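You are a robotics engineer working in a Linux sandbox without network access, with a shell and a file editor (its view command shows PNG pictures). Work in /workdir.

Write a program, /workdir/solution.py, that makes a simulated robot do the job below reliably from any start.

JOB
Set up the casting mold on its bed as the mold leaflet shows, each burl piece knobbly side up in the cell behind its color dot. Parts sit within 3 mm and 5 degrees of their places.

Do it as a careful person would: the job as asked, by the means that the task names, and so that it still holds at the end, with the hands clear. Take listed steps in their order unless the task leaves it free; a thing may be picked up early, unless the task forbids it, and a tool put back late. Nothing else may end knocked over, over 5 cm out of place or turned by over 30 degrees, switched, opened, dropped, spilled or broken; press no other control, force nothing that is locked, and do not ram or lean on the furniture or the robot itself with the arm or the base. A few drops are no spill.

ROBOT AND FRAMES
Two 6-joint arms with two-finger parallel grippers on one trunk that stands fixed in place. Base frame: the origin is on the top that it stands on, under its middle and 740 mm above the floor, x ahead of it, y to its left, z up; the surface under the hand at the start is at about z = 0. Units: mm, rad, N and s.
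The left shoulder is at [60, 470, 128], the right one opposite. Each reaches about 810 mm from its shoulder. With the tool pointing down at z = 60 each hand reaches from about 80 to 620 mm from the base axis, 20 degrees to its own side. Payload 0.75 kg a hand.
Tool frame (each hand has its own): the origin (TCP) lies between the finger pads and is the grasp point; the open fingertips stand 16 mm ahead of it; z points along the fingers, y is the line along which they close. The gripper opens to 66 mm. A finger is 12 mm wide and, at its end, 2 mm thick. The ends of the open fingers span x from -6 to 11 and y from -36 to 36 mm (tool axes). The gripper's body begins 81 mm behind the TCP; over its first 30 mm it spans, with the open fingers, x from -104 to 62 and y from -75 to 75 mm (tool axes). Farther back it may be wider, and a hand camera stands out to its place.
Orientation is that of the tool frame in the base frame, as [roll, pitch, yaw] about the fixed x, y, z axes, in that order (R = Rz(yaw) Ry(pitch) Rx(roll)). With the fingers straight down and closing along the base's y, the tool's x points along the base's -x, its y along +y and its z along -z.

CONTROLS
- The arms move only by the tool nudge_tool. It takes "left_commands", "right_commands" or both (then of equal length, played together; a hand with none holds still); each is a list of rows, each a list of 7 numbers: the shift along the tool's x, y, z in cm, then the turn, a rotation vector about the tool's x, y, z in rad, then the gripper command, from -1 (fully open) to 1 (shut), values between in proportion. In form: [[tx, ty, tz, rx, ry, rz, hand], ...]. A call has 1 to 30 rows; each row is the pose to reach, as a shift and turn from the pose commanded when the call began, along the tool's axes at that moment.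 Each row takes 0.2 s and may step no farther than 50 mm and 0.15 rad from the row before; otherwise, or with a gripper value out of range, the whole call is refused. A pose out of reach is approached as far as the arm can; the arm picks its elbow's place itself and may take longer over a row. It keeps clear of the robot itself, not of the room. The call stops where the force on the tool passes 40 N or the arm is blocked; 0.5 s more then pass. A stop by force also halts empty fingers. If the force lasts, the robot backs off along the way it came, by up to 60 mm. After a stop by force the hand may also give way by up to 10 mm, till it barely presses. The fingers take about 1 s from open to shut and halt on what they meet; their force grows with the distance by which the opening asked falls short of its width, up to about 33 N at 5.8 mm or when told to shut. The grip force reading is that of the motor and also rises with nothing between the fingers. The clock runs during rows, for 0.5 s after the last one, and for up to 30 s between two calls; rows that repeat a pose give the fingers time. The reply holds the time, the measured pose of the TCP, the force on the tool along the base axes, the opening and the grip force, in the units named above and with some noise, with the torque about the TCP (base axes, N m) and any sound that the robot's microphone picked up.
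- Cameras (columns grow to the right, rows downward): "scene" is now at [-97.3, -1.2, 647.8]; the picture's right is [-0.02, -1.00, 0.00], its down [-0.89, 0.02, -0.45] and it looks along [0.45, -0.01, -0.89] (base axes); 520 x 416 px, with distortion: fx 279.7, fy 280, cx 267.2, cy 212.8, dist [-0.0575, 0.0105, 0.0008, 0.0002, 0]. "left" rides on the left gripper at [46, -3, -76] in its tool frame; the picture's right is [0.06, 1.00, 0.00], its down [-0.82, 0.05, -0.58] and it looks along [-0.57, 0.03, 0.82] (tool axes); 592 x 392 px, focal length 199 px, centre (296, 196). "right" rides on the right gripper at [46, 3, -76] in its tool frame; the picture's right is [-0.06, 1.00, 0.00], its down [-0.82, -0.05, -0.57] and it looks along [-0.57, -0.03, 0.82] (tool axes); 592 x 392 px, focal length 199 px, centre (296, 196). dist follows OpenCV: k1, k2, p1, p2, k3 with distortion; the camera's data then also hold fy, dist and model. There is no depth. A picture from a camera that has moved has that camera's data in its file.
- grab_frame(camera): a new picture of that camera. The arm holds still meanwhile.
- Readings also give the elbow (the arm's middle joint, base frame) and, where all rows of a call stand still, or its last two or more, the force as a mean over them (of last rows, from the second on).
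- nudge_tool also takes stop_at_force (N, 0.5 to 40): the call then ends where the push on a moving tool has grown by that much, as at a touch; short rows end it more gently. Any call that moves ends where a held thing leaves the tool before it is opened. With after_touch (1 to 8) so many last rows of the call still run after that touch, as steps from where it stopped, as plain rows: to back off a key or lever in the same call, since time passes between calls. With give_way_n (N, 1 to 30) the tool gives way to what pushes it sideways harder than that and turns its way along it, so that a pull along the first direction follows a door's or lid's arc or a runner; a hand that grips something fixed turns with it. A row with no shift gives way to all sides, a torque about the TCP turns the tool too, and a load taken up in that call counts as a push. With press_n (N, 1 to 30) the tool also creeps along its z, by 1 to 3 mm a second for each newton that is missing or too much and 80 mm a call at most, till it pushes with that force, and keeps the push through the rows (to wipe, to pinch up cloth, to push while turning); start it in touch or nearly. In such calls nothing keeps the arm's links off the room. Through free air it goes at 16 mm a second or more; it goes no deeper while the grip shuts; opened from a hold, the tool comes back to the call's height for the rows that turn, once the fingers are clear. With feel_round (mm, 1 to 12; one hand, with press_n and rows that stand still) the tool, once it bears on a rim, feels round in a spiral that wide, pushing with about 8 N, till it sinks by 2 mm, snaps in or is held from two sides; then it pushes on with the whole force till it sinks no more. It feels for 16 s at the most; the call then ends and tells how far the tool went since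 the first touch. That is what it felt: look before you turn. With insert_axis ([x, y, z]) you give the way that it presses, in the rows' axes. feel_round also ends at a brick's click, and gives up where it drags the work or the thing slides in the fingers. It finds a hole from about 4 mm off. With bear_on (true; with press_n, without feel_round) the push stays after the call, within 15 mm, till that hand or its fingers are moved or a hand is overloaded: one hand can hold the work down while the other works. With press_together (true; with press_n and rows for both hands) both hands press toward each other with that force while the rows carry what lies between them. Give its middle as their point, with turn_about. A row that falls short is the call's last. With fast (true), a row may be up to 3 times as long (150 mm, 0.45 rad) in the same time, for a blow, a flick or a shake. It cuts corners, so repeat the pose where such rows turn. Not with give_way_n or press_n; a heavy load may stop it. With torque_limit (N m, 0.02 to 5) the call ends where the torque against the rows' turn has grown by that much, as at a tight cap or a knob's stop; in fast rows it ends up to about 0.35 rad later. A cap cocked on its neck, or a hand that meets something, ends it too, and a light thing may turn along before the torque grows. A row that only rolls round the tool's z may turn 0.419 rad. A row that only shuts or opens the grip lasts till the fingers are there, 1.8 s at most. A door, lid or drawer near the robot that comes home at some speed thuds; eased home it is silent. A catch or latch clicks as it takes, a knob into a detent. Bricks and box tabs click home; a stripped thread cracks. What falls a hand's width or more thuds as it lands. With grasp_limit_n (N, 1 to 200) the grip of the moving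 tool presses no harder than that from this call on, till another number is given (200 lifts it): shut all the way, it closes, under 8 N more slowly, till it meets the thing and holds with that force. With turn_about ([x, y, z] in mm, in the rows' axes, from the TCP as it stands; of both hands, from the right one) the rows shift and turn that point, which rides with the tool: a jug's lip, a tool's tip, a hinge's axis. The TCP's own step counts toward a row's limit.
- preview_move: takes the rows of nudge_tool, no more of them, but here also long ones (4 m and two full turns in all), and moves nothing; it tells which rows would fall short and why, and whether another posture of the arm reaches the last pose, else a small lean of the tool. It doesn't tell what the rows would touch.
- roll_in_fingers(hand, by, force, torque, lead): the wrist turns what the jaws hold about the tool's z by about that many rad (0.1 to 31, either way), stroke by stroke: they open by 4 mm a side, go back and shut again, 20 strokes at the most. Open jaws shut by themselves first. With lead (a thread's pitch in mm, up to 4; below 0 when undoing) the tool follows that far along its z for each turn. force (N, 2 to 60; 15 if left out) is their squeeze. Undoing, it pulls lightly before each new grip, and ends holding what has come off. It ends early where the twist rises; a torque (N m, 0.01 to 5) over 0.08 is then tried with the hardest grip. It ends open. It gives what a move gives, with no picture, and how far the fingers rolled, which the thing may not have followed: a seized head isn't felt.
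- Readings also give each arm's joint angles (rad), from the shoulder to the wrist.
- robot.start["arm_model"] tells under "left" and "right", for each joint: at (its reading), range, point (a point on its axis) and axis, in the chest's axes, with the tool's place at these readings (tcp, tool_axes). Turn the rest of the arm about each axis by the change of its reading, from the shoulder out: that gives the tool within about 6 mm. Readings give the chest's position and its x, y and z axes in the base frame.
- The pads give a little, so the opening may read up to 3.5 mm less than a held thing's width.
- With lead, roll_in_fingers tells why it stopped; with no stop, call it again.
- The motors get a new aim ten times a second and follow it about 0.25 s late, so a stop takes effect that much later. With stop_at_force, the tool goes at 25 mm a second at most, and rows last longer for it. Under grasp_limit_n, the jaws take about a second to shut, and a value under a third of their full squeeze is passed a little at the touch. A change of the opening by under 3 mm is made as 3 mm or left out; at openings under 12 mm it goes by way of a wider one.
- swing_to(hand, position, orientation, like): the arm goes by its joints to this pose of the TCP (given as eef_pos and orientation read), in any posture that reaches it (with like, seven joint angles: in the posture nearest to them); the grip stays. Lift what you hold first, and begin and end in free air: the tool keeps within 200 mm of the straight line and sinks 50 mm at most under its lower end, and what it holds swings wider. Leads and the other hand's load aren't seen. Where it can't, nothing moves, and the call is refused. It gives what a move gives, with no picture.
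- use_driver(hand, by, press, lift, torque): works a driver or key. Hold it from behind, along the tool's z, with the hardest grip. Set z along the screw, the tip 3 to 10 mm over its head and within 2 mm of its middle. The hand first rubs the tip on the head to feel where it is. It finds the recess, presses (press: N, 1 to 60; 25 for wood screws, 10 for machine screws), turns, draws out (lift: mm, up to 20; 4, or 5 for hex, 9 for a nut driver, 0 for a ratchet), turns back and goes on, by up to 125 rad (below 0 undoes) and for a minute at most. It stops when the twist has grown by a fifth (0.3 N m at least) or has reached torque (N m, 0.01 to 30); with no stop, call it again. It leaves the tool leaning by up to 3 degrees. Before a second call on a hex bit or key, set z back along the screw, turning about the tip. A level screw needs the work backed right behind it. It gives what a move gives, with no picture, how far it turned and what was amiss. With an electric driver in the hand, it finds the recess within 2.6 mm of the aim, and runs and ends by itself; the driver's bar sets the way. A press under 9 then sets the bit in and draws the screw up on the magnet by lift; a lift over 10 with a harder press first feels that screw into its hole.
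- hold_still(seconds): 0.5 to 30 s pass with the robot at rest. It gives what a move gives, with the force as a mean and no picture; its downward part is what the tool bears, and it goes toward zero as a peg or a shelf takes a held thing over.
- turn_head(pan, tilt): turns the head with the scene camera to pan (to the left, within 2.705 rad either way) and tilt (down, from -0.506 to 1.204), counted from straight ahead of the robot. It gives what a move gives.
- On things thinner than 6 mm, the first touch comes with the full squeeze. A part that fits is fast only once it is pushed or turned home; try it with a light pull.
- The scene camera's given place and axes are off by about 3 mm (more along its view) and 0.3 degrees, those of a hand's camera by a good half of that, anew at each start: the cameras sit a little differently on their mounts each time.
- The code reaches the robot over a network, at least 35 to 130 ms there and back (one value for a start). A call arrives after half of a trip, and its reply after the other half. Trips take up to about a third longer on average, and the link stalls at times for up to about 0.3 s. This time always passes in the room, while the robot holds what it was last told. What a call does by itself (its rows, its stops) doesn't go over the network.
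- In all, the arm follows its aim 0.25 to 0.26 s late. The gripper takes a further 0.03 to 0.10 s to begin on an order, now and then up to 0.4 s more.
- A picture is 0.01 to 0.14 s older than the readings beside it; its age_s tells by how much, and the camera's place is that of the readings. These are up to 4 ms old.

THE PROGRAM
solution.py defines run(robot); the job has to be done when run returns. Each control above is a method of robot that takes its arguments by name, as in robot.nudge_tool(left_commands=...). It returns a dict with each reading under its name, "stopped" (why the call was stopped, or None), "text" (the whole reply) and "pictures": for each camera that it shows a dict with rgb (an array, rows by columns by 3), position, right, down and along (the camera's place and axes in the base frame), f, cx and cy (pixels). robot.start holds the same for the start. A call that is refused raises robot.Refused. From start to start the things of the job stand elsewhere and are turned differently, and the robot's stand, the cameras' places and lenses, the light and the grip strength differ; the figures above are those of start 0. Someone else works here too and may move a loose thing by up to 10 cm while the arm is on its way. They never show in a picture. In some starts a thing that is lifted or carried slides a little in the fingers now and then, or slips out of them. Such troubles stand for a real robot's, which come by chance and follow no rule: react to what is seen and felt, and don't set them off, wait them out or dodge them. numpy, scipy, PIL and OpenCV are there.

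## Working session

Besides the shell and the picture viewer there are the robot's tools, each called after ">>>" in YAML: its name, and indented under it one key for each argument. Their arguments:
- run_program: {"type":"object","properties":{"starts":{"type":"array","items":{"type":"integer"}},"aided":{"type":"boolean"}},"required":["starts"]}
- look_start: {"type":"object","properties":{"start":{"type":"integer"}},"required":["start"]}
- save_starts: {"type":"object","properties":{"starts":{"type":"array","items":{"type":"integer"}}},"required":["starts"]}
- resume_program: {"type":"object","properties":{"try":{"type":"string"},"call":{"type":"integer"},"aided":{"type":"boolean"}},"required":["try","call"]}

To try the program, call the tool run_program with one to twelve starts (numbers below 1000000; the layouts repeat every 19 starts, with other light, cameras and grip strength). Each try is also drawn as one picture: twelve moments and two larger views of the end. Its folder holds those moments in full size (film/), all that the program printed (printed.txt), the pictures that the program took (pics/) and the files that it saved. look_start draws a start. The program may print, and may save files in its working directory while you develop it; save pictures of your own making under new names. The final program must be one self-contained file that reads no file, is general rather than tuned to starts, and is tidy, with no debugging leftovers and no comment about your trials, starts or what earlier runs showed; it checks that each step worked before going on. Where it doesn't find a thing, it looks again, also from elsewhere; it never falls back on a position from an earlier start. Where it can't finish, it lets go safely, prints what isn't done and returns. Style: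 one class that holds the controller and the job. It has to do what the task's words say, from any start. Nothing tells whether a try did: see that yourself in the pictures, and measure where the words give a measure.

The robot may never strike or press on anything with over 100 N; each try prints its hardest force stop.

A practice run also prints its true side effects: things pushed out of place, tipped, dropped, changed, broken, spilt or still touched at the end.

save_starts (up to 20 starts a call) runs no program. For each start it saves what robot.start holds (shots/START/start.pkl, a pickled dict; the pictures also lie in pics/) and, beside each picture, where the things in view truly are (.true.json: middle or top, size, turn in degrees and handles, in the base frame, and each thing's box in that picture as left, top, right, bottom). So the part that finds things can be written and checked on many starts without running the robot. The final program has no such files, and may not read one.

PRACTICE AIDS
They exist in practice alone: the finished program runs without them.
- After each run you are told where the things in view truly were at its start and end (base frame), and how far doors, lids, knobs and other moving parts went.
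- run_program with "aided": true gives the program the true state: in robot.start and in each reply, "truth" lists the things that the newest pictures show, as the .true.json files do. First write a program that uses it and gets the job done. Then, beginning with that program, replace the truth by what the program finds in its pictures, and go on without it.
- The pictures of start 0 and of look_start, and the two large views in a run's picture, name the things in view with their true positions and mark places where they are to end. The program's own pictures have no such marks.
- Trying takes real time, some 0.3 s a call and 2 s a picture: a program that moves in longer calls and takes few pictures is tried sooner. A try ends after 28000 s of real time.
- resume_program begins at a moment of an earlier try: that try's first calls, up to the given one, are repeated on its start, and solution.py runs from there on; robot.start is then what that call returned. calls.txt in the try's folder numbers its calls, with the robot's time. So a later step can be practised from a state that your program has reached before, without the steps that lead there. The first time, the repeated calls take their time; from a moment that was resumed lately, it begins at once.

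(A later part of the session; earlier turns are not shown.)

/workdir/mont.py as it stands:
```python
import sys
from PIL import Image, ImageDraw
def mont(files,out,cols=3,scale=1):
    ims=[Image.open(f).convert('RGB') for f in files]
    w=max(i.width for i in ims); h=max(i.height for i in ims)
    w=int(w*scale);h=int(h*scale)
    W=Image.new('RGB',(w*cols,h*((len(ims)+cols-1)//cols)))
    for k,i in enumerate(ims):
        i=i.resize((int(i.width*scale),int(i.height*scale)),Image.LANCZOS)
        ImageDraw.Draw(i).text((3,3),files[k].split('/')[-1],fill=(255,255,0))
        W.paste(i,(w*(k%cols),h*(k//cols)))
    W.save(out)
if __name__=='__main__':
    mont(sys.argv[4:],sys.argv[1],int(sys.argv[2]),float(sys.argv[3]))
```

```bash
cd /workdir && sed -n 1,330p src/c_job.py
```

```text
# ------------------------------------------------------------------ the job

class Trouble(Exception):
    """A step did not work."""


class MoldSetter:
    """The controller of both arms, and the job that they do."""

    def __init__(self, robot):
        self.robot = robot
        self.arms = [self.make_arm(name) for name in HANDS]
        self.note(robot.start)
        self.bed = None
        self.seats = []
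        self.parts = [Record(shape=shape, pose=None, guesses=[], seat=None)
                      for shape in [WALL] * 2 + [DIVIDER] * 4 + BURLS + [YOKE] * 2]
        self.leaflets = []
        self.scene = None

    # -------------------------------------------------------------- moving

    def make_arm(self, name):
        start = self.robot.start
        reading = self.read_pose(start, name)
        shoulder = np.add(start['arm_model'][name]['point'][1], start['chest position'])
        return Record(name=name, shoulder=shoulder, command=reading, reading=reading,
                      mount=inverse(reading) @ make_view(start['pictures'][name]).camera,
                      errors=np.zeros(len(ARM_SIGMAS)), spread=np.diag(ARM_SIGMAS ** 2),
                      last_look=reading, lag=np.array([0, -.012, -.005, 0, 0, 0]),
                      heading=np.zeros(6), grip=-1.0, held=None, hold=None, hold_spread=None,
                      parked=False)

    @staticmethod
    def read_pose(reply, name):
        rotation = Rotation.from_euler('xyz', reply[name + '_orientation']).as_matrix()
        return pose(reply[name + '_eef_pos'], rotation)

    def note(self, reply):
        for arm in self.arms:
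            arm.reading = self.read_pose(reply, arm.name)
            arm.tool = true_tool(arm, arm.reading)
            arm.gap = reply[arm.name + '_finger_gap']
            arm.push = reply[arm.name + '_wrist_force'][2]
            if arm.held:
                arm.held.pose = arm.tool @ arm.hold

    def play(self, arm, commands, **options):
        """Send the tool's command through these poses."""
        path = [arm.command]
        for command in commands:
            start, step = path[-1], offset(command, path[-1])
            count = int(max(np.linalg.norm(step[:3]) / 48, np.linalg.norm(step[3:]) / .145)) + 1
            path += [motion(step * (k + 1) / count, start[:3, 3]) @ start for k in range(count)]
        for first in range(1, len(path), 30):
            steps = [offset(inverse(arm.command) @ command, np.eye(4))
                     for command in path[first:first + 30]]
            rows = [[*(step[:3] / 10).tolist(), *step[3:].tolist(), arm.grip] for step in steps]
            try:
                reply = self.robot.nudge_tool(**{arm.name + '_commands': rows}, **options)
            except self.robot.Refused as refusal:
                raise Trouble(f'a move was refused: {refusal}')
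            arm.command = arm.command @ motion(steps[-1])
            self.note(reply)
            if reply['stopped']:
                arm.command, arm.heading = arm.reading, np.zeros(6)
                raise Trouble(f'the {arm.name} arm stopped: {reply["stopped"]}')

    def go(self, arm, goal, stride=30):
        """Move the tool along a straight line, allowing for the joints' sag and friction."""
        goal = reading_for(arm, goal)
        first, last = (joint_angles(arm.shoulder, end) for end in (arm.reading, goal))
        way = goal[:3, 3] - arm.reading[:3, 3]
        count = int(max(np.linalg.norm(way) / stride, np.abs(last - first).max() / .12)) + 1
        commands, previous = [], first
        for share in np.arange(1, count + 1) / count:
            waypoint = tool_pose(arm.shoulder, first + share * (last - first))
            waypoint[:3, 3] = arm.reading[:3, 3] + share * way
            angles = joint_angles(arm.shoulder, waypoint)
            moving = np.abs(angles - previous) > .12 * FRICTION_LAG + 3e-4
            arm.heading = np.where(moving, np.sign(angles - previous), arm.heading)
            commands.append(tool_pose(arm.shoulder, angles + arm.lag + FRICTION_LAG * arm.heading))
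            previous = angles
        arm.parked = False
        self.play(arm, commands)
        behind = joint_angles(arm.shoulder, arm.command) - joint_angles(arm.shoulder, arm.reading)
        arm.lag = np.clip(behind - FRICTION_LAG * arm.heading, -.07, .07)

    def reach(self, arm, goal, within=1.5, tries=5, stride=30):
        """Go to a pose in free air and correct till the tool is there."""
        for _ in range(tries):
            self.go(arm, goal, stride)
            miss = offset(goal, arm.tool)
            if np.linalg.norm(miss * (1, 1, .6, 100, 100, 100)) < within:
                return
        if np.linalg.norm(miss[:3]) > within + 4:
            raise Trouble(f'the {arm.name} arm does not get to its goal')

    def lowest(self, arm):
        """The height of the lowest point of the fingers and of what they hold."""
        points = carry(arm.tool, hand_points(arm.gap))
        if arm.held:
            points = np.vstack([points, carry(arm.held.pose, arm.held.shape.corners)])
        return points[:, 2].min()

    def rise(self, arm):
        """Straight up, till everything on the table is passed over."""
        if self.lowest(arm) < TRAVEL_HEIGHT - 12:
            self.go(arm, raised(arm.tool, TRAVEL_HEIGHT - self.lowest(arm)), stride=12)

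    def travel(self, arm, goal, within=3):
        """Up, across and down to a pose, with the other arm out of the way."""
        for other in self.arms:
            if other is not arm and not other.held:
                self.park(other)
        across = offset(goal, arm.tool)
        if np.hypot(*across[:2]) > 12 or np.linalg.norm(across[3:]) > .15:
            self.rise(arm)
            height = arm.tool[2, 3] - self.lowest(arm) + TRAVEL_HEIGHT
            self.go(arm, raised(goal, max(height - goal[2, 3], 0)))
        self.reach(arm, goal, within, stride=15)

    def park(self, arm):
        if not arm.parked:
            self.rise(arm)
            side = np.sign(arm.shoulder[1])
            self.go(arm, shift(240, 500 * side, 170) @ DOWN, stride=40)
            arm.parked = True

    def set_gap(self, arm, gap):
        grip = float(np.clip(1 - gap / (FULL_GAP / 2), -1, 1))
        if abs(grip - arm.grip) > .01:
            arm.grip = grip
            self.play(arm, [arm.command] * 2)

    # -------------------------------------------------------------- seeing

    def bodies(self):
        return [self.bed] + [part for part in self.parts if part.pose is not None]

    def floor_at(self, spots):
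        """The height of what a thing would stand on at these spots."""
        local = np.abs(carry(inverse(self.bed.pose), spots) - BED.middle)
        return np.where((local[:, :2] < BED.size[:2] / 2).all(1), BED_TOP, 0)

    def survey(self):
        """Find the bed, the leaflets and the loose parts with the scene camera."""
        for arm in self.arms:
            self.park(arm)
        self.robot.turn_head(pan=0, tilt=1.05)
        view = self.scene = make_view(self.robot.grab_frame(camera='scene')['pictures']['scene'])
        if self.bed is None:
            found = find_bed(view)
            if found is None:
                raise Trouble('the bed is not in sight')
            self.bed = Record(shape=BED, pose=found)
            self.seats = self.make_seats(found)
        taken, self.leaflets = find_leaflets(view)
        for x, y, _, _ in BED.dots:
            dot = project(view, carry(self.bed.pose, (x, y, BED_TOP)))[0]
            cv2.circle(taken, tuple(int(u) for u in dot.round()), 3, 1, -1)
        for part in sorted(self.parts, key=lambda part: part.seat is None):
            if part.seat is None:
                self.spot(part, view, paint_map(view, part.shape.colour) * (1 - taken))
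            if part.pose is not None:
                taken |= cv2.dilate(silhouette(view, part), np.ones((3, 3)))

    def spot(self, part, view, paint):
        """Guess a part's pose, standing and lying, from the best match of its top."""
        part.pose, part.guesses = None, []
        seeds = seeds_in(view, paint, 2)
        if len(seeds):
            standing = search_top(view, paint, seeds, part.shape, 0, self.floor_at)
            if standing.score > .2:
                middle = carry(standing.pose, part.shape.middle)
                near = np.linalg.norm(at_height(view, seeds, middle[2]) - middle, axis=1) < 45
                lying = search_top(view, paint, seeds[near], part.shape, 1, self.floor_at)
                prior = spread((5, 5, .1, 1e-3, 1e-3, 4 / part.shape.size[0]))
                part.guesses = [self.fit_part(view, part, guess.pose, prior).pose
                                for guess in (standing, lying)]
                part.pose = part.guesses[int(lying.score > standing.score + .15)]

    @staticmethod
    def make_seats(bed):
        """The places of the parts, in the leaflet's steps."""
        def seat(step, name, shape, x, y, z, yaw, entry):
            return Record(step=step, name=name, shape=shape, part=None, entry=entry,
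                          pose=bed @ shift(x, y, z) @ turn(z=yaw))
        top = GROOVE_FLOOR + WALL_HEIGHT
        notch = GROOVE_FLOOR + NOTCH_FLOOR
        return ([seat(2, f'{name} wall', WALL, 0, y, GROOVE_FLOOR, yaw, BED_TOP - GROOVE_FLOOR)
                 for name, y, yaw in (('near', -WALL_Y, 0), ('far', WALL_Y, PI))]
                + [seat(3, f'divider {k + 1}', DIVIDER, x, 0, BED_TOP, PI / 2, top - BED_TOP)
                   for k, x in enumerate(SLOT_X)]
                + [seat(4, f'{name} burl piece', shape, x, 0, BED_TOP, PI / 2, top - BED_TOP)
                   for name, shape, x in zip(('blue', 'orange', 'purple'), BURLS, CELL_X)]
                + [seat(5, f'{name} yoke', YOKE, x, 0, notch - YOKE_LEG, PI / 2,
                        top - notch + YOKE_LEG)
                   for name, x in (('left', -NOTCH_X), ('right', NOTCH_X))])

    def look(self, arm):
        """Take a picture; calibrate the arm on the mold, and measure what the fingers hold."""
        view = make_view(self.robot.grab_frame(camera=arm.name)['pictures'][arm.name])
        mask_fingers(view, arm.gap)
        arm.reading = view.camera @ inverse(arm.mount)
        kept = np.exp(-np.linalg.norm(offset(arm.reading, arm.last_look) * (1, 1, 1, 200, 200, 200))
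                      / 150 - .02)
        arm.last_look = arm.reading
        arm.errors[LOCAL] *= kept
        arm.spread[LOCAL] *= kept
        arm.spread[:, LOCAL] *= kept
        arm.spread[LOCAL, LOCAL] += np.diag(ARM_SIGMAS[LOCAL] ** 2) * (1 - kept ** 2)
        self.place_camera(arm, view)
        view.agreement = self.calibrate(arm, view)
        if arm.held:
            self.measure_held(arm, view)
        return view

    @staticmethod
    def place_camera(arm, view):
        view.camera = true_camera(arm, arm.reading)
        arm.tool = true_tool(arm, arm.reading)
        if arm.held:
            arm.held.pose = arm.tool @ arm.hold

    def calibrate(self, arm, view):
        """Update the arm's errors from the bed and the seated parts, as a Kalman filter does."""
        nudges = np.diag(ARM_SIGMAS * .01)
        gain = np.array([offset(true_camera(arm, arm.reading, arm.errors + nudge), view.camera)
                         for nudge in nudges]).T / np.diag(nudges)
        prior = gain @ arm.spread @ gain.T
        fixed = [self.bed] + [p for p in self.parts if p.seat and p.shape.kind in ('wall', 'divider')]
        fit = align(view, fixed, self.bodies(), view.camera[:3, 3], prior, noise=1)
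        if fit.matched < 50 or fit.share < .5:
            return 0
        blend = arm.spread @ gain.T @ np.linalg.inv(prior)
        arm.errors = arm.errors - blend @ fit.twist
        arm.spread = arm.spread - blend @ (prior - fit.spread) @ blend.T
        self.place_camera(arm, view)
        return fit.share

    def fit_part(self, view, part, guess, prior):
        """The pose near the guess at which the part fits the picture best."""
        trial = Record(shape=part.shape, pose=guess)
        pivot = carry(guess, part.shape.middle)
        others = [body for body in self.bodies() if body is not part]
        fit = align(view, [trial], [trial] + others, pivot, prior)
        fit.pose = motion(fit.twist, pivot) @ guess
        return fit

    def measure_held(self, arm, view):
        """Update the held part's pose in the tool. It can slide and swing between the pads."""
        part, axes = arm.held, np.kron(np.eye(2), arm.tool[:3, :3])
        fits = []
        for slide, swing in ((.5, .006), (6, .15)):
            prior = arm.hold_spread + spread((slide, .05, slide, 3e-4, swing, 1e-3))
            fits.append(self.fit_part(view, part, part.pose, axes @ prior @ axes.T))
        fit = fits[int(fits[1].share > fits[0].share + .08)]
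        if fit.share < .4:
            raise Trouble(f'the {part.shape.kind} is not seen in the fingers')
        part.pose = fit.pose
        arm.hold, arm.hold_spread = inverse(arm.tool) @ fit.pose, axes.T @ fit.spread @ axes

    def identify(self, view, part):
        """Choose among a loose part's guesses and their flips. True if one fits the picture."""
        flips = [turn()]
        if part.shape is WALL:
            flips += [turn(z=PI)]
        if part.shape.kind in ('wall', 'yoke'):
            flips += [flip @ turn(x=PI) for flip in flips]
        guesses = [guess @ about_middle(part.shape, flip) for guess in part.guesses for flip in flips]
        prior = spread((6, 6, 3, .012, .012, 7 / part.shape.size[0]))
        fit = max((self.fit_part(view, part, guess, prior) for guess in guesses or [part.pose]),
                  key=lambda fit: fit.matched * fit.share ** 2)
        if fit.share < (.3 if part.shape.kind == 'burl' else .5) or fit.matched < 15:
            return False
        part.pose, part.guesses = fit.pose, []
        return True

    # -------------------------------------------------------------- planning

    @staticmethod
    def grasps(shape):
        """Ways to hold an upright part: the tool's pose in its frame, the width, and a cost."""
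        depth, places = {'wall': (26, (0, -38, 38)), 'divider': (24, (5,)), 'yoke': (13, (12,)),
                         'burl': (12, (0,))}[shape.kind]
        for quarter in range(0, 4, 1 if shape.kind == 'burl' else 2):
            width = shape.size[1 - quarter % 2]
            for lean in np.radians((0, 10, 20, 30, -12, -24)):
                for place in places:
                    tool = (shift(z=shape.size[2] - depth) @ turn(z=quarter * PI / 2)
                            @ shift(x=-place) @ turn(y=-lean) @ DOWN @ shift(z=-FINGERTIP))
                    cost = (12 if lean < 0 else 5) * abs(lean) + abs(place) / 12
                    yield Record(tool=tool, width=width, cost=cost + 3 * (width == 25),
                                 opening=min(width + 24, FULL_GAP))

    def strain(self, arm, tool):
        """The cost of working at this pose and of hovering over it."""
        cost = 0
        for each in (tool, raised(tool, 75)):
            angles = joint_angles(arm.shoulder, each)
            stretch = np.linalg.norm(wrist_of(arm.shoulder, each))
            if stretch > 588 or (angles < JOINT_LOW).any() or (angles > JOINT_HIGH).any():
                return np.inf
            cost += max(stretch - 500, 0) ** 2 / 800 + max(280 - stretch, 0) ** 2 / 400
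        return cost

    def room(self, points):
        """The least distance from these points to the camera's pole and the leaflets."""
        least = np.hypot(points[:, 0], points[:, 1]).min() - 35
        for first, last in self.leaflets:
            length = np.linalg.norm(last - first)
            along = (last - first) / length
            ahead = np.array([-along[1], along[0]]) * np.sign(-along[1])
            before = .33 * points[:, 2] - (points[:, :2] - first) @ ahead
            beside = np.abs((points[:, :2] - (first + last) / 2) @ along) - length / 2
            least = min(least, np.maximum(before, beside).min())
        return least

    def crowding(self, tool, gap, part):
        """The cost of how near the hand comes to other things at this pose."""
        points = carry(tool, hand_points(gap))
        low = points[points[:, 2] < 90]
        near = min([distances(low, body).min() for body in self.bodies() if body is not part
                    and np.linalg.norm(body.pose[:3, 3] - tool[:3, 3]) < 230] + [low[:, 2].min()])
        room = self.room(points)
        if near < 0 or room < 8:
            return np.inf
```

```bash
cd /workdir && sed -n 330,700p src/c_job.py
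```

```text
            return np.inf
        return 60 / (near + 2) + max(35 - room, 0) ** 2 / 30

    def options(self, part, frame, picking):
        """The cost of each arm and grasp for the part at this pose."""
        grasps = list(self.grasps(part.shape))
        costs = np.array([[self.strain(arm, frame @ grasp.tool) for grasp in grasps]
                          for arm in self.arms])
        for k in np.flatnonzero(np.isfinite(costs).any(0)):
            grasp = grasps[k]
            tool = frame @ grasp.tool if picking else raised(frame @ grasp.tool, self.drop(part))
            gap = grasp.opening if picking else grasp.width + 4
            costs[:, k] += self.crowding(tool, gap, part) + grasp.cost / 2
        return costs

    @staticmethod
    def drop(part):
        """How far above its seat a part is let go: the fingers do not fit beside a burl piece."""
        return 13 if part.shape.kind == 'burl' else 0

    @staticmethod
    def alike(shape, frame):
        """The poses of an upright shape that look the same as this one."""
        return [frame] if shape is WALL else [frame, frame @ turn(z=PI)]

    def plan(self, parts, seats):
        """The cheapest way to bring one of these parts to one of these seats, or nearer to it."""
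        picks = [(part, self.options(part, part.pose, True)) for part in parts]
        plans, puts = [], []
        for seat in seats:
            for goal in self.alike(seat.shape, seat.pose):
                put = self.options(parts[0], goal, False)
                puts.append(put)
                plans += [(pick + put, part, seat, goal) for part, pick in picks]
        if min(costs.min() for costs, *_ in plans) > 60:
            plans += self.relays(picks, np.min(puts, axis=0))
        costs, part, seat, goal = min(plans, key=lambda plan: plan[0].min())
        if not np.isfinite(costs.min()):
            raise Trouble(f'no way to bring the {part.shape.kind} to its place')
        hand, index = np.unravel_index(costs.argmin(), costs.shape)
        return Record(arm=self.arms[hand], part=part, seat=seat, goal=goal, cost=costs.min(),
                      grasp=list(self.grasps(part.shape))[index])

    def relays(self, picks, put):
        """Plans that stand a part on a free spot of the table, to be taken anew from there."""
        part, pick = min(picks, key=lambda item: item[1].min())
        plans = []
        for spot in self.free_spots(part):
            costs = pick + self.options(part, spot, False)
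            if np.isfinite(costs.min()):
                onward = (self.options(part, spot, True) + put).min()
                plans.append((costs + onward + 10, part, None, spot))
        return plans

    def free_spots(self, part, count=24):
        """Upright poses for the part on bare mat that both arms reach, well spread."""
        bare = np.linalg.norm(hue(self.scene.image) - hue(MAT), axis=2) < .2
        half = part.shape.size[:2] / 2 + 14
        patch = np.array([(x, y, 0) for x in np.linspace(-half[0], half[0], 13)
                          for y in np.linspace(-half[1], half[1], 5)])
        others = [body for body in self.bodies() if body is not part]
        spots = []
        for x, y, yaw in np.random.default_rng(0).uniform((90, -170, 0), (480, 170, 2 * PI), (900, 3)):
            spot = shift(x, y) @ turn(z=yaw)
            points = carry(spot, patch)
            if (self.room(points) > 35
                    and sample(np.float32(bare), project(self.scene, points)[0][None]).mean() > .93
                    and all(distances(points + (0, 0, 10), body).min() > 0 for body in others)):
                spots.append((np.hypot(x - 60, 470 + abs(y)), spot))
        return [spot for _, spot in sorted(spots, key=lambda item: item[0])[:count]]

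    # -------------------------------------------------------------- handling

    def viewpoint(self, arm, x, y, z, yaw, lean):
        """A pose over the bed, on the arm's side of it, drawn back till the arm has room."""
        side = np.sign(arm.shoulder[1])
        tool = (pose(self.bed.pose[:3, 3] + (x, side * y, z)) @ turn(z=side * np.radians(yaw))
                @ turn(y=-np.radians(lean)) @ DOWN)
        for _ in range(40):
            if self.room(carry(tool, hand_points(FULL_GAP))) < 35 and tool[0, 3] > 150:
                tool = shift(x=-6) @ tool
            elif np.linalg.norm(wrist_of(arm.shoulder, tool)) > 555:
                tool = shift(y=6 * side) @ tool
        return tool

    def learn_arm(self, arm):
        """Calibrate an arm on views of the bed from several poses."""
        views = [(-30, 120, 200, 0, 0), (0, 110, 130, -70, 15), (-50, 40, 130, 0, 0),
                 (-30, 70, 150, 50, 0), (-60, 20, 170, 0, 15)]
        self.set_gap(arm, FULL_GAP)
        for first in range(3):
            arm.errors, arm.spread = np.zeros(len(ARM_SIGMAS)), np.diag(ARM_SIGMAS ** 2)
            shares = []
            for spot in np.roll(views, first, axis=0):
                self.travel(arm, self.viewpoint(arm, *spot), within=15)
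                shares.append(self.look(arm).agreement)
            if sorted(shares)[1] > .55:
                return
        raise Trouble(f'the {arm.name} camera does not see the bed')

    def approach(self, parts, seats):
        """Hover over the part that is best to take next, till a picture confirms the plan."""
        plan = self.plan(parts, seats)
        for _ in range(4):
            arm, part = plan.arm, plan.part
            hover = raised(part.pose @ plan.grasp.tool, 55)
            self.travel(arm, hover)
            self.set_gap(arm, FULL_GAP)
            if not self.identify(self.look(arm), part):
                raise Trouble(f'the {part.shape.kind} is not where it was seen')
            plan = self.plan([part], seats)
            change = offset(raised(part.pose @ plan.grasp.tool, 55), hover)
            if plan.arm is arm and np.linalg.norm(change * (1, 1, 1, 60, 60, 60)) < 25:
                return plan
        raise Trouble(f'no steady view of the {part.shape.kind}')

    def take(self, arm, part, grasp):
        """Lower the fingers round the part, shut them and lift it."""
        above = part.shape.size[2] - carry(grasp.tool, (0, 0, FINGERTIP))[2] + 8
        self.reach(arm, raised(part.pose @ grasp.tool, above), stride=12)
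        if not self.identify(self.look(arm), part):
            raise Trouble(f'the {part.shape.kind} has moved')
        self.set_gap(arm, grasp.opening)
        self.reach(arm, raised(part.pose @ grasp.tool, above - 3), within=1.2)
        self.reach(arm, part.pose @ grasp.tool, within=1.2, tries=4, stride=8)
        hold = inverse(arm.tool) @ part.pose
        self.set_gap(arm, 0)
        if abs(arm.gap + 1 - grasp.width) > 4:
            raise Trouble(f'the fingers missed the {part.shape.kind}')
        # The pads centre and square the part; it keeps its place in their plane.
        planned = inverse(grasp.tool)
        slip = offset(hold, planned) * (1, 0, 1, 0, 1, 0)
        arm.held, arm.hold = part, motion(slip, planned[:3, 3]) @ planned
        arm.hold_spread = spread((1, 1, 1, .004, .012, .02))
        self.go(arm, raised(arm.tool, 14), stride=4)
        self.rise(arm)
        self.look(arm)

    def let_go(self, arm, margin):
        """Open the fingers a little and draw them up."""
        self.set_gap(arm, min(arm.gap + margin, FULL_GAP))
        arm.held = None
        self.go(arm, raised(arm.tool, 30), stride=6)

    def steer(self, arm, goal, sink=None):
        """One step of the held part toward the goal. Small errors of height and tilt are left."""
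        now = arm.held.pose
        step = offset(goal, now)
        step[2:5] -= np.clip(step[2:5], (-.6, -.003, -.003), (.6, .003, .003))
        if sink is not None:
            step[2] = -sink
        self.go(arm, motion(step, now[:3, 3]) @ arm.tool, stride=6)
        return now[2, 3] - arm.held.pose[2, 3]

    @staticmethod
    def misfit(part, goal):
        """How far the part's foot is off, sideways, at the worse of its ends."""
        ends = np.array([(-.5, 0, 0), (.5, 0, 0)]) * part.shape.size
        return np.abs(carry(inverse(goal) @ part.pose, ends) - ends)[:, :2].max()

    def line_up(self, arm, goal, within, tries=14):
        for _ in range(tries):
            if (self.misfit(arm.held, goal) < within
                    and abs(goal[2, 3] - arm.held.pose[2, 3]) < 1.5):
                return
            self.steer(arm, goal)

    def lower(self, arm, goal, floor):
        """Lower the held part along the goal's upright till it is at this height or bears on something."""
        free, stalls = arm.push, 0
        for _ in range(40):
            left = arm.held.pose[2, 3] - floor
            if left < .3:
                return True
            sink = min(left + .5, 2)
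            sunk = self.steer(arm, goal, sink)
            stalls = stalls + 1 if sunk < .3 * sink else 0
            if stalls >= 3 or arm.push > max(free, 4) + 6:
                break
        return False

    def aim(self, seat, goal):
        """Where a part has to go, given where the walls stand in their grooves."""
        if seat.shape is WALL:
            return goal
        walls = [wall.part.pose for wall in self.seats[:2]]
        x = carry(inverse(self.bed.pose), goal[:3, 3])[0]
        near, far = carry(walls[0], (x, 0, 44)), carry(walls[1], (-x, 0, 44))
        across = carry(inverse(goal), far)[:2] - carry(inverse(goal), near)[:2]
        middle = np.r_[(near + far)[:2] / 2, goal[2, 3]]
        return pose(middle, goal[:3, :3]) @ turn(z=np.arctan(across[1] / across[0]))

    def measure_walls(self, view):
        for seat in self.seats[:2]:
            if seat.part:
                prior = spread((.3, .3, .15, .004, .001, .002), seat.pose)
                fit = self.fit_part(view, seat.part, seat.part.pose, prior)
                if fit.matched > 40 and fit.share > .5:
                    seat.part.pose = fit.pose

    def insert(self, arm, seat, nominal):
        """Bring the held part into its seat."""
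        part = arm.held
        self.travel(arm, raised(nominal, seat.entry + 16) @ inverse(arm.hold))
        self.look(arm)
        for attempt in range(8):
            self.line_up(arm, raised(self.aim(seat, nominal), seat.entry + 5), .8)
            self.measure_walls(self.look(arm))
            goal = self.aim(seat, nominal)
            self.line_up(arm, raised(goal, seat.entry + 2), .3)
            self.lower(arm, goal, goal[2, 3] + (self.drop(part) or -3))
            if part.pose[2, 3] - goal[2, 3] < self.drop(part) + 2:
                return
        raise Trouble(f'the {seat.name} does not go in')

    def stand_down(self, arm, spot):
        self.travel(arm, raised(spot, 12) @ inverse(arm.hold), within=2)
        self.look(arm)
        self.line_up(arm, raised(spot, 5), 1.5)
        self.lower(arm, spot, spot[2, 3] - 5)

    def is_seated(self, view, part, seat, goal):
        """Measure a part in its seat."""
        fit = self.fit_part(view, part, goal, spread((1.5, 1.5, 3, .03, .02, .02), goal))
        part.pose = fit.pose
        error = offset(fit.pose, goal)
        return fit.share > .3 and np.linalg.norm(error[:3]) < 2.5 and np.linalg.norm(error[3:]) < .07

    def transfer(self, parts, seats):
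        plan = self.approach(parts, seats)
        arm, part, seat = plan.arm, plan.part, plan.seat
        self.take(arm, part, plan.grasp)
        if seat:
            self.insert(arm, seat, plan.goal)
        else:
            self.stand_down(arm, plan.goal)
        self.let_go(arm, 7 if part.shape is YOKE or part.shape.kind == 'burl' else 14)
        self.go(arm, raised(arm.tool, 15))
        self.set_gap(arm, FULL_GAP)
        view = self.look(arm)
        if seat:
            if not self.is_seated(view, part, seat, plan.goal):
                raise Trouble(f'the {seat.name} is not in its seat')
            seat.part, part.seat = part, seat

    def recover(self):
        for arm in self.arms:
            arm.held = None
            self.set_gap(arm, FULL_GAP)
        self.survey()

    def run(self):
        self.survey()
        for arm in self.arms[::-1]:
            self.learn_arm(arm)
        troubles = 0
        while troubles < 3:
            empty = [seat for seat in self.seats if seat.part is None]
            if not empty:
                break
            seats = [seat for seat in empty if seat.shape is empty[0].shape]
            parts = [part for part in self.parts if part.shape is empty[0].shape
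                     and part.seat is None and part.pose is not None]
            try:
                if not parts:
                    raise Trouble(f'no {empty[0].shape.kind} is in sight')
                self.transfer(parts, seats)
            except Trouble as trouble:
                print('Trouble:', trouble)
                troubles += 1
                self.recover()
        for arm in self.arms:
            self.park(arm)


def run(robot):
    MoldSetter(robot).run()
```

```bash
cd /workdir && ls runs && ls runs/010_start1 runs/010_start1/dbg | head -120 && cat runs/010_start1/printed.txt | cut -c1-220 | tail -120
```

```text
002_start7
003_start0
004_start0
005_start0
005_start4
005_start7
006_start0
007_start0
008_start0
009_start0
010_start1
010_start4
011_start0
runs/010_start1:
calls.txt
dbg
film
film.png
log.pkl
pics
printed.txt
solution.py

runs/010_start1/dbg:
0004_scene.jpg
0007_right.jpg
0010_right.jpg
0013_right.jpg
0016_right.jpg
0019_right.jpg
0023_left.jpg
0026_left.jpg
0029_left.jpg
0032_left.jpg
0035_left.jpg
0038_id.jpg
0038_left.jpg
0040_id.jpg
0040_left.jpg
0050_left.jpg
0053_left.jpg
0058_left.jpg
0086_left.jpg
0086_seat.jpg
0090_id.jpg
0090_left.jpg
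0094_id.jpg
0094_left.jpg
0096_id.jpg
0096_left.jpg
0104_left.jpg
0109_left.jpg
0115_left.jpg
0143_left.jpg
0161_left.jpg
0161_seat.jpg
0167_id.jpg
0167_right.jpg
0172_id.jpg
0172_right.jpg
0175_id.jpg
0175_right.jpg
0182_right.jpg
0185_right.jpg
0189_scene.jpg
0192_id.jpg
0192_right.jpg
0196_id.jpg
0196_right.jpg
0200_id.jpg
0200_right.jpg
0204_id.jpg
0204_right.jpg
0209_scene.jpg
0212_id.jpg
0212_right.jpg
0217_id.jpg
0217_right.jpg
0221_id.jpg
0221_right.jpg
0225_id.jpg
0225_right.jpg
0230_scene.jpg
[74 93s]     steer (2,) [ 0.49  0.49  4.52  0.24 -0.2  -0.08] push 1.8
[75 94s]     steer (2,) [-0.57  0.42  2.5   0.25 -0.13  0.06] push 2.0
[76 95s]     steer (2,) [-0.46  0.39  2.21  0.19 -0.13  0.05] push 3.1
[77 96s]     steer (2,) [ 0.3   0.35  1.55  0.19 -0.36  0.02] push 2.3
[78 96s]     steer (2,) [ 0.44  0.5   0.05  0.19 -0.42  0.04] push 3.1
[79 97s]     steer (2,) [ 0.19  0.61 -0.66  0.2  -0.36  0.04] push 2.9
[80 98s]     steer (2,) [ 0.19  0.61 -0.66  0.2  -0.36  0.04] push 7.6
[81 99s]     steer (2,) [ 0.19  0.61 -0.76  0.2  -0.36  0.04] push 12.9
[86 104s]   cal left True 241/271 [-0.04 -0.09 -0.09 -0.    0.04  0.  ]
[86 104s] SEATED near wall True 210/234 [ 0.11  0.14 -0.3   0.01  0.01 -0.01]
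[86 104s] plan wall [230. 268.] left far wall cost 15 lean 10 w 12.0 0.0s
[90 109s]   cal left True 241/247 [-0.41  0.01 -0.27 -0.04 -0.05 -0.05]
[90 109s]   ident wall True ['137/195', '161/183', '158/179', '136/186', '74/266', '77/184', '73/181', '69/262'] [  -0.67   -0.47    1.71   -0.22    0.8  -179.86] z 1.7 up [ 0.14 -0.52 57.3 ]
[90 109s] plan wall [229. 267.] left far wall cost 12 lean -24 w 12.0 0.0s
[94 113s]   cal left True 111/117 [-0.2  -0.06 -0.25 -0.02  0.   -0.03]
[94 113s]   ident wall True ['197/231'] [ 0.93 -0.58 -1.45  0.08 -0.33  0.04] z 0.3 up [-0.19 -0.6  57.3 ]
[94 113s] plan wall [230. 267.] left far wall cost 12 lean -24 w 12.0 0.0s
[96 114s]   cal left True 66/66 [-0.04  0.01  0.03  0.   -0.01 -0.01]
[96 114s]   ident wall True ['194/227'] [ 0.14 -0.16 -0.12 -0.08  0.05 -0.03] z 0.1 up [-0.14 -0.52 57.3 ]
[104 124s]   cal left False 0/0 [0. 0. 0. 0. 0. 0.]
[104 124s]   held ['84/132', '85/133'] change [ 0.29  0.26  0.29  0.02 -0.07 -0.02]
[109 132s]   cal left True 130/165 [ 1.02  0.54 -0.3   0.01  0.04  0.03]
[109 132s]   held ['74/111', '74/110'] change [ 0.32  0.24  0.   -0.03  0.17  0.01]
[110 133s]     steer () [-0.16 -0.44  7.77 -0.02  0.27 -0.16] push 1.4
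[111 134s]     steer () [-0.89 -1.71  1.55 -0.17  0.47  0.22] push 2.8
[112 135s]     steer () [ 0.34  1.34 -2.89 -0.09  0.04  0.2 ] push 0.1
[113 136s]     steer () [-0.22  0.53 -0.31 -0.38 -0.02 -0.35] push -1.2
[114 137s]     steer () [-0.45  0.56  0.03 -0.09  0.    0.04] push -1.0
[115 137s]   cal left True 119/151 [ 0.1   0.08  0.13 -0.02  0.01  0.03]
[115 137s]   held ['84/109', '84/109'] change [ 0.27  0.11 -0.06  0.01 -0.01 -0.07]
[116 138s]     steer () [-1.65 -1.97  3.4  -0.38  0.35  0.01] push 2.2
[117 139s]     steer () [ 1.01  0.24 -1.09  0.    0.1  -0.14] push 2.5
[118 139s]     steer () [ 1.7   0.64 -1.83  0.16 -0.09  0.02] push -1.5
[119 140s]     steer () [ 0.37  0.48 -0.08  0.27 -0.08 -0.18] push -1.0
[120 141s]     steer () [ 0.28 -1.58  0.   -0.02 -0.1   0.48] push 0.1
[121 142s]     steer () [-0.44  0.17 -0.48  0.02 -0.1   0.23] push 3.8
[122 143s]     steer () [-0.45  0.08 -0.48  0.02 -0.1   0.17] push 2.5
[123 143s]     steer () [ 1.42  0.5  -1.03  0.35 -0.37 -0.23] push 0.4
[124 144s]     steer () [-0.04 -0.08 -0.14  0.1  -0.19 -0.23] push -0.3
[125 145s]     steer () [-2.06 -1.33 -0.25 -0.4   0.23 -0.08] push 2.3
[126 146s]     steer () [-0.99  0.21 -1.57  0.12  0.09 -0.2 ] push -3.8
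[127 147s]     steer () [ 0.48  0.64 -1.54  0.07  0.01  0.18] push -1.9
[128 148s]     steer () [ 0.76  0.07 -0.82  0.06  0.03  0.06] push -2.0
[129 148s]     steer () [ 0.46 -0.21 -0.31  0.07  0.03  0.05] push -2.0
[130 149s]     steer (2,) [-1.22  0.31  8.41 -0.02  0.2   0.09] push -0.8
[131 150s]     steer (2,) [-0.99  0.73  6.74 -0.08  0.33 -0.14] push 2.6
[132 151s]     steer (2,) [ 0.56 -1.6   6.52 -0.09  0.27  0.14] push 3.6
[133 151s]     steer (2,) [ 0.5  -1.55  6.39 -0.2   0.22  0.08] push 8.7
[134 152s]     steer (2,) [-0.76 -1.82  6.42 -0.37  0.6   0.43] push 11.4
[135 153s]     steer () [ 2.91  0.81 -5.12  0.24 -0.5  -0.06] push -3.9
[136 154s]     steer () [ 0.38  2.2  -2.23  0.25 -0.3  -0.48] push -3.6
[137 155s]     steer () [-0.73  1.2  -1.05  0.18 -0.21 -0.05] push -5.0
[138 156s]     steer () [-1.71  0.6   1.49  0.08 -0.07 -0.25] push -4.2
[139 156s]     steer () [-0.93 -1.64  1.69 -0.01  0.04  0.14] push -0.5
[140 157s]     steer () [ 1.44 -0.23 -2.09  0.16 -0.32  0.13] push -1.4
[141 158s]     steer () [ 0.37  0.78 -1.09  0.17 -0.08 -0.2 ] push -3.7
[142 159s]     steer () [ 0.78  0.36 -0.97  0.18 -0.22  0.25] push -4.7
[143 159s]   cal left True 114/142 [ 0.02  0.    0.08 -0.02  0.01  0.  ]
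[143 159s]   held ['86/109', '87/110'] change [-0.18  0.01  0.14 -0.02  0.02 -0.04]
[144 160s]     steer () [-1.31 -0.16  2.89 -0.15  0.11 -0.14] push 2.1
[145 161s]     steer () [-0.6  -0.01  1.38 -0.16  0.11 -0.12] push 1.7
[146 162s]     steer () [ 0.72  0.57 -0.74 -0.12  0.04 -0.11] push 2.9
[147 163s]     steer () [ 0.24  0.21 -1.11  0.09 -0.03 -0.05] push -2.1
[148 163s]     steer (2,) [-1.83 -1.36  7.02 -0.24  0.44  0.26] push 1.7
[149 164s]     steer (2,) [-1.36 -1.    6.05 -0.15  0.44  0.11] push 7.2
[150 165s]     steer (2,) [-1.41 -0.99  5.92 -0.51  0.62  0.13] push 9.6
[151 166s]     steer (2,) [-1.21  0.62  5.14 -0.38  0.22 -0.08] push 0.1
[152 167s]     steer (2,) [-0.85  0.98  3.7  -0.07  0.2  -0.1 ] push 3.3
[153 167s]     steer (2,) [-0.92  0.76  2.74 -0.01  0.31 -0.11] push 4.6
[154 168s]     steer (2,) [-1.09  0.73  1.48  0.04  0.42 -0.11] push 3.1
[155 169s]     steer (2,) [-0.99  0.52  0.11 -0.13  0.32 -0.15] push 7.1
[156 170s]     steer (2,) [-0.86  0.56  0.   -0.08  0.25 -0.12] push 10.9
[161 175s]   cal left True 154/198 [ 0.19 -0.07 -0.12 -0.04 -0.01  0.  ]
[161 175s] SEATED far wall True 233/247 [ 0.4   0.53 -0.15 -0.68  0.06 -0.03]
[161 175s] plan divider [ 145. -204.] right divider 4 cost 8 lean 0 w 8.0 0.1s
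[167 187s]   cal right True 523/633 [-0.75  0.21 -1.21 -0.1  -0.09 -0.07]
[167 187s]   ident divider True ['99/112', '6/65'] [ 4.3   5.17 -1.98 -0.07  0.11 -0.52] z -2.0 up [ 0.12  0.06 57.3 ]
[167 187s] plan divider [ 150. -199.] right divider 4 cost 9 lean 0 w 8.0 0.1s
[172 196s]   cal right False 0/0 [0. 0. 0. 0. 0. 0.]
[172 196s]   ident divider True ['103/108'] [-5.78 -3.29  3.77 -0.11  0.15  0.16] z 1.8 up [ 0.27  0.17 57.3 ]
[172 196s] plan divider [ 144. -202.] right divider 4 cost 8 lean 0 w 8.0 0.1s
[175 198s]   cal right False 0/0 [0. 0. 0. 0. 0. 0.]
[175 198s]   ident divider True ['104/112'] [ 1.63  0.84  2.25  0.01 -0.04 -0.18] z 4.1 up [ 0.23  0.16 57.3 ]
[182 207s]   cal right False 0/0 [0. 0. 0. 0. 0. 0.]
[182 207s]   held ['43/83', '40/82'] change [ 0.85  1.57 -1.46  0.03  0.    1.73]
[185 214s]   cal right True 405/483 [ 0.33  0.    0.    0.01 -0.   -0.02]
[185 214s]   held ['24/73', '25/71'] change [0. 0. 0. 0. 0. 0.]
Trouble: the divider is not seen in the fingers
[189 220s] survey [314.03   2.61] [('divider', ([193, -279, 20], 1)), ('divider', ([121, -167, 20], 1)), ('divider', ([169, -242, 20], 1)), ('divider', None), ('burl', ([300, -294, 16], 1)), ('burl', ([383, -268, 16], 1)
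[189 220s] plan divider [ 121. -167.] right divider 4 cost 8 lean 0 w 8.0 0.1s
[192 226s]   cal right True 573/788 [-0.17  0.26 -0.36 -0.05 -0.07 -0.08]
[192 226s]   ident divider True ['141/149', '154/181'] [ 4.99  4.69 -0.99  0.18  0.02  0.19] z -1.0 up [ 0.03 -0.19 57.3 ]
[192 226s] plan divider [ 126. -162.] right divider 4 cost 8 lean 0 w 8.0 0.1s
[196 234s]   cal right False 0/0 [0. 0. 0. 0. 0. 0.]
[196 234s]   ident divider True ['105/108'] [-3.88 -1.9   4.65 -0.12  0.2  -0.06] z 3.7 up [ 0.24 -0.07 57.3 ]
[196 234s] plan divider [ 122. -164.] right divider 4 cost 7 lean 0 w 8.0 0.1s
[200 243s]   cal right True 620/779 [-0.48  0.14 -0.45 -0.03 -0.05 -0.07]
[200 243s]   ident divider True ['105/112'] [ 0.23 -0.3   0.35  0.28 -0.38 -0.01] z 4.0 up [-0.14 -0.35 57.3 ]
[200 243s] plan divider [ 122. -164.] right divider 4 cost 7 lean 0 w 8.0 0.1s
[204 251s]   cal right False 0/0 [0. 0. 0. 0. 0. 0.]
[204 251s]   ident divider True ['108/112'] [-0.42  0.29  0.28 -0.34  0.51 -0.05] z 4.3 up [ 0.37 -0.01 57.3 ]
[204 251s] plan divider [ 122. -164.] right divider 4 cost 7 lean 0 w 8.0 0.1s
Trouble: no steady view of the divider
[209 262s] survey [314.03   2.61] [('divider', ([120, -165, 20], 1)), ('divider', ([193, -279, 20], 1)), ('divider', ([169, -242, 20], 1)), ('divider', None), ('burl', ([300, -294, 16], 1)), ('burl', ([383, -268, 16], 1)
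[209 262s] plan divider [ 120. -165.] right divider 4 cost 8 lean 0 w 8.0 0.1s
[212 267s]   cal right True 629/811 [-0.21  0.07 -0.34 -0.01 -0.06 -0.08]
[212 267s]   ident divider True ['99/112', '96/127'] [ 2.71  0.99  3.9   0.04 -0.04 -2.31] z 3.9 up [-0.04 -0.04 57.3 ]
[212 267s] plan divider [ 122. -164.] right divider 4 cost 7 lean 0 w 8.0 0.1s
[217 276s]   cal right False 0/0 [0. 0. 0. 0. 0. 0.]
[217 276s]   ident divider True ['107/112'] [-0.64  0.27 -0.3  -0.23  0.33 -0.14] z 3.6 up [ 0.29  0.19 57.3 ]
[217 276s] plan divider [ 122. -164.] right divider 4 cost 7 lean 0 w 8.0 0.1s
[221 285s]   cal right True 616/791 [-0.17  0.09 -0.14  0.   -0.06 -0.04]
[221 285s]   ident divider True ['108/112'] [ 0.55 -0.27  0.37  0.28 -0.38  0.08] z 4.0 up [-0.09 -0.09 57.3 ]
[221 285s] plan divider [ 122. -164.] right divider 4 cost 7 lean 0 w 8.0 0.1s
[225 293s]   cal right False 0/0 [0. 0. 0. 0. 0. 0.]
[225 293s]   ident divider True ['106/112'] [-0.5   0.13 -0.34 -0.2   0.28 -0.04] z 3.6 up [ 0.2   0.11 57.3 ]
[225 293s] plan divider [ 122. -164.] right divider 4 cost 7 lean 0 w 8.0 0.1s
Trouble: no steady view of the divider
[230 304s] survey [314.03   2.61] [('divider', ([194, -279, 20], 1)), ('divider', ([121, -166, 20], 1)), ('divider', ([169, -242, 20], 1)), ('divider', None), ('burl', ([300, -294, 16], 1)), ('burl', ([383, -268, 16], 1)
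cpu 14.079886596
```

View /workdir/start0/pics/000_scene.png

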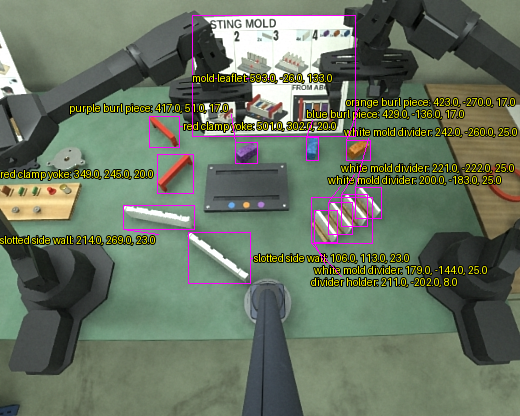

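```bash
cd /workdir && python mont.py tmp/m.jpg 2 0.8 runs/010_start1/dbg/0175_id.jpg runs/010_start1/dbg/0182_right.jpg runs/010_start1/dbg/0185_right.jpg runs/010_start1/dbg/0115_left.jpg
```

```text
(no output)
```

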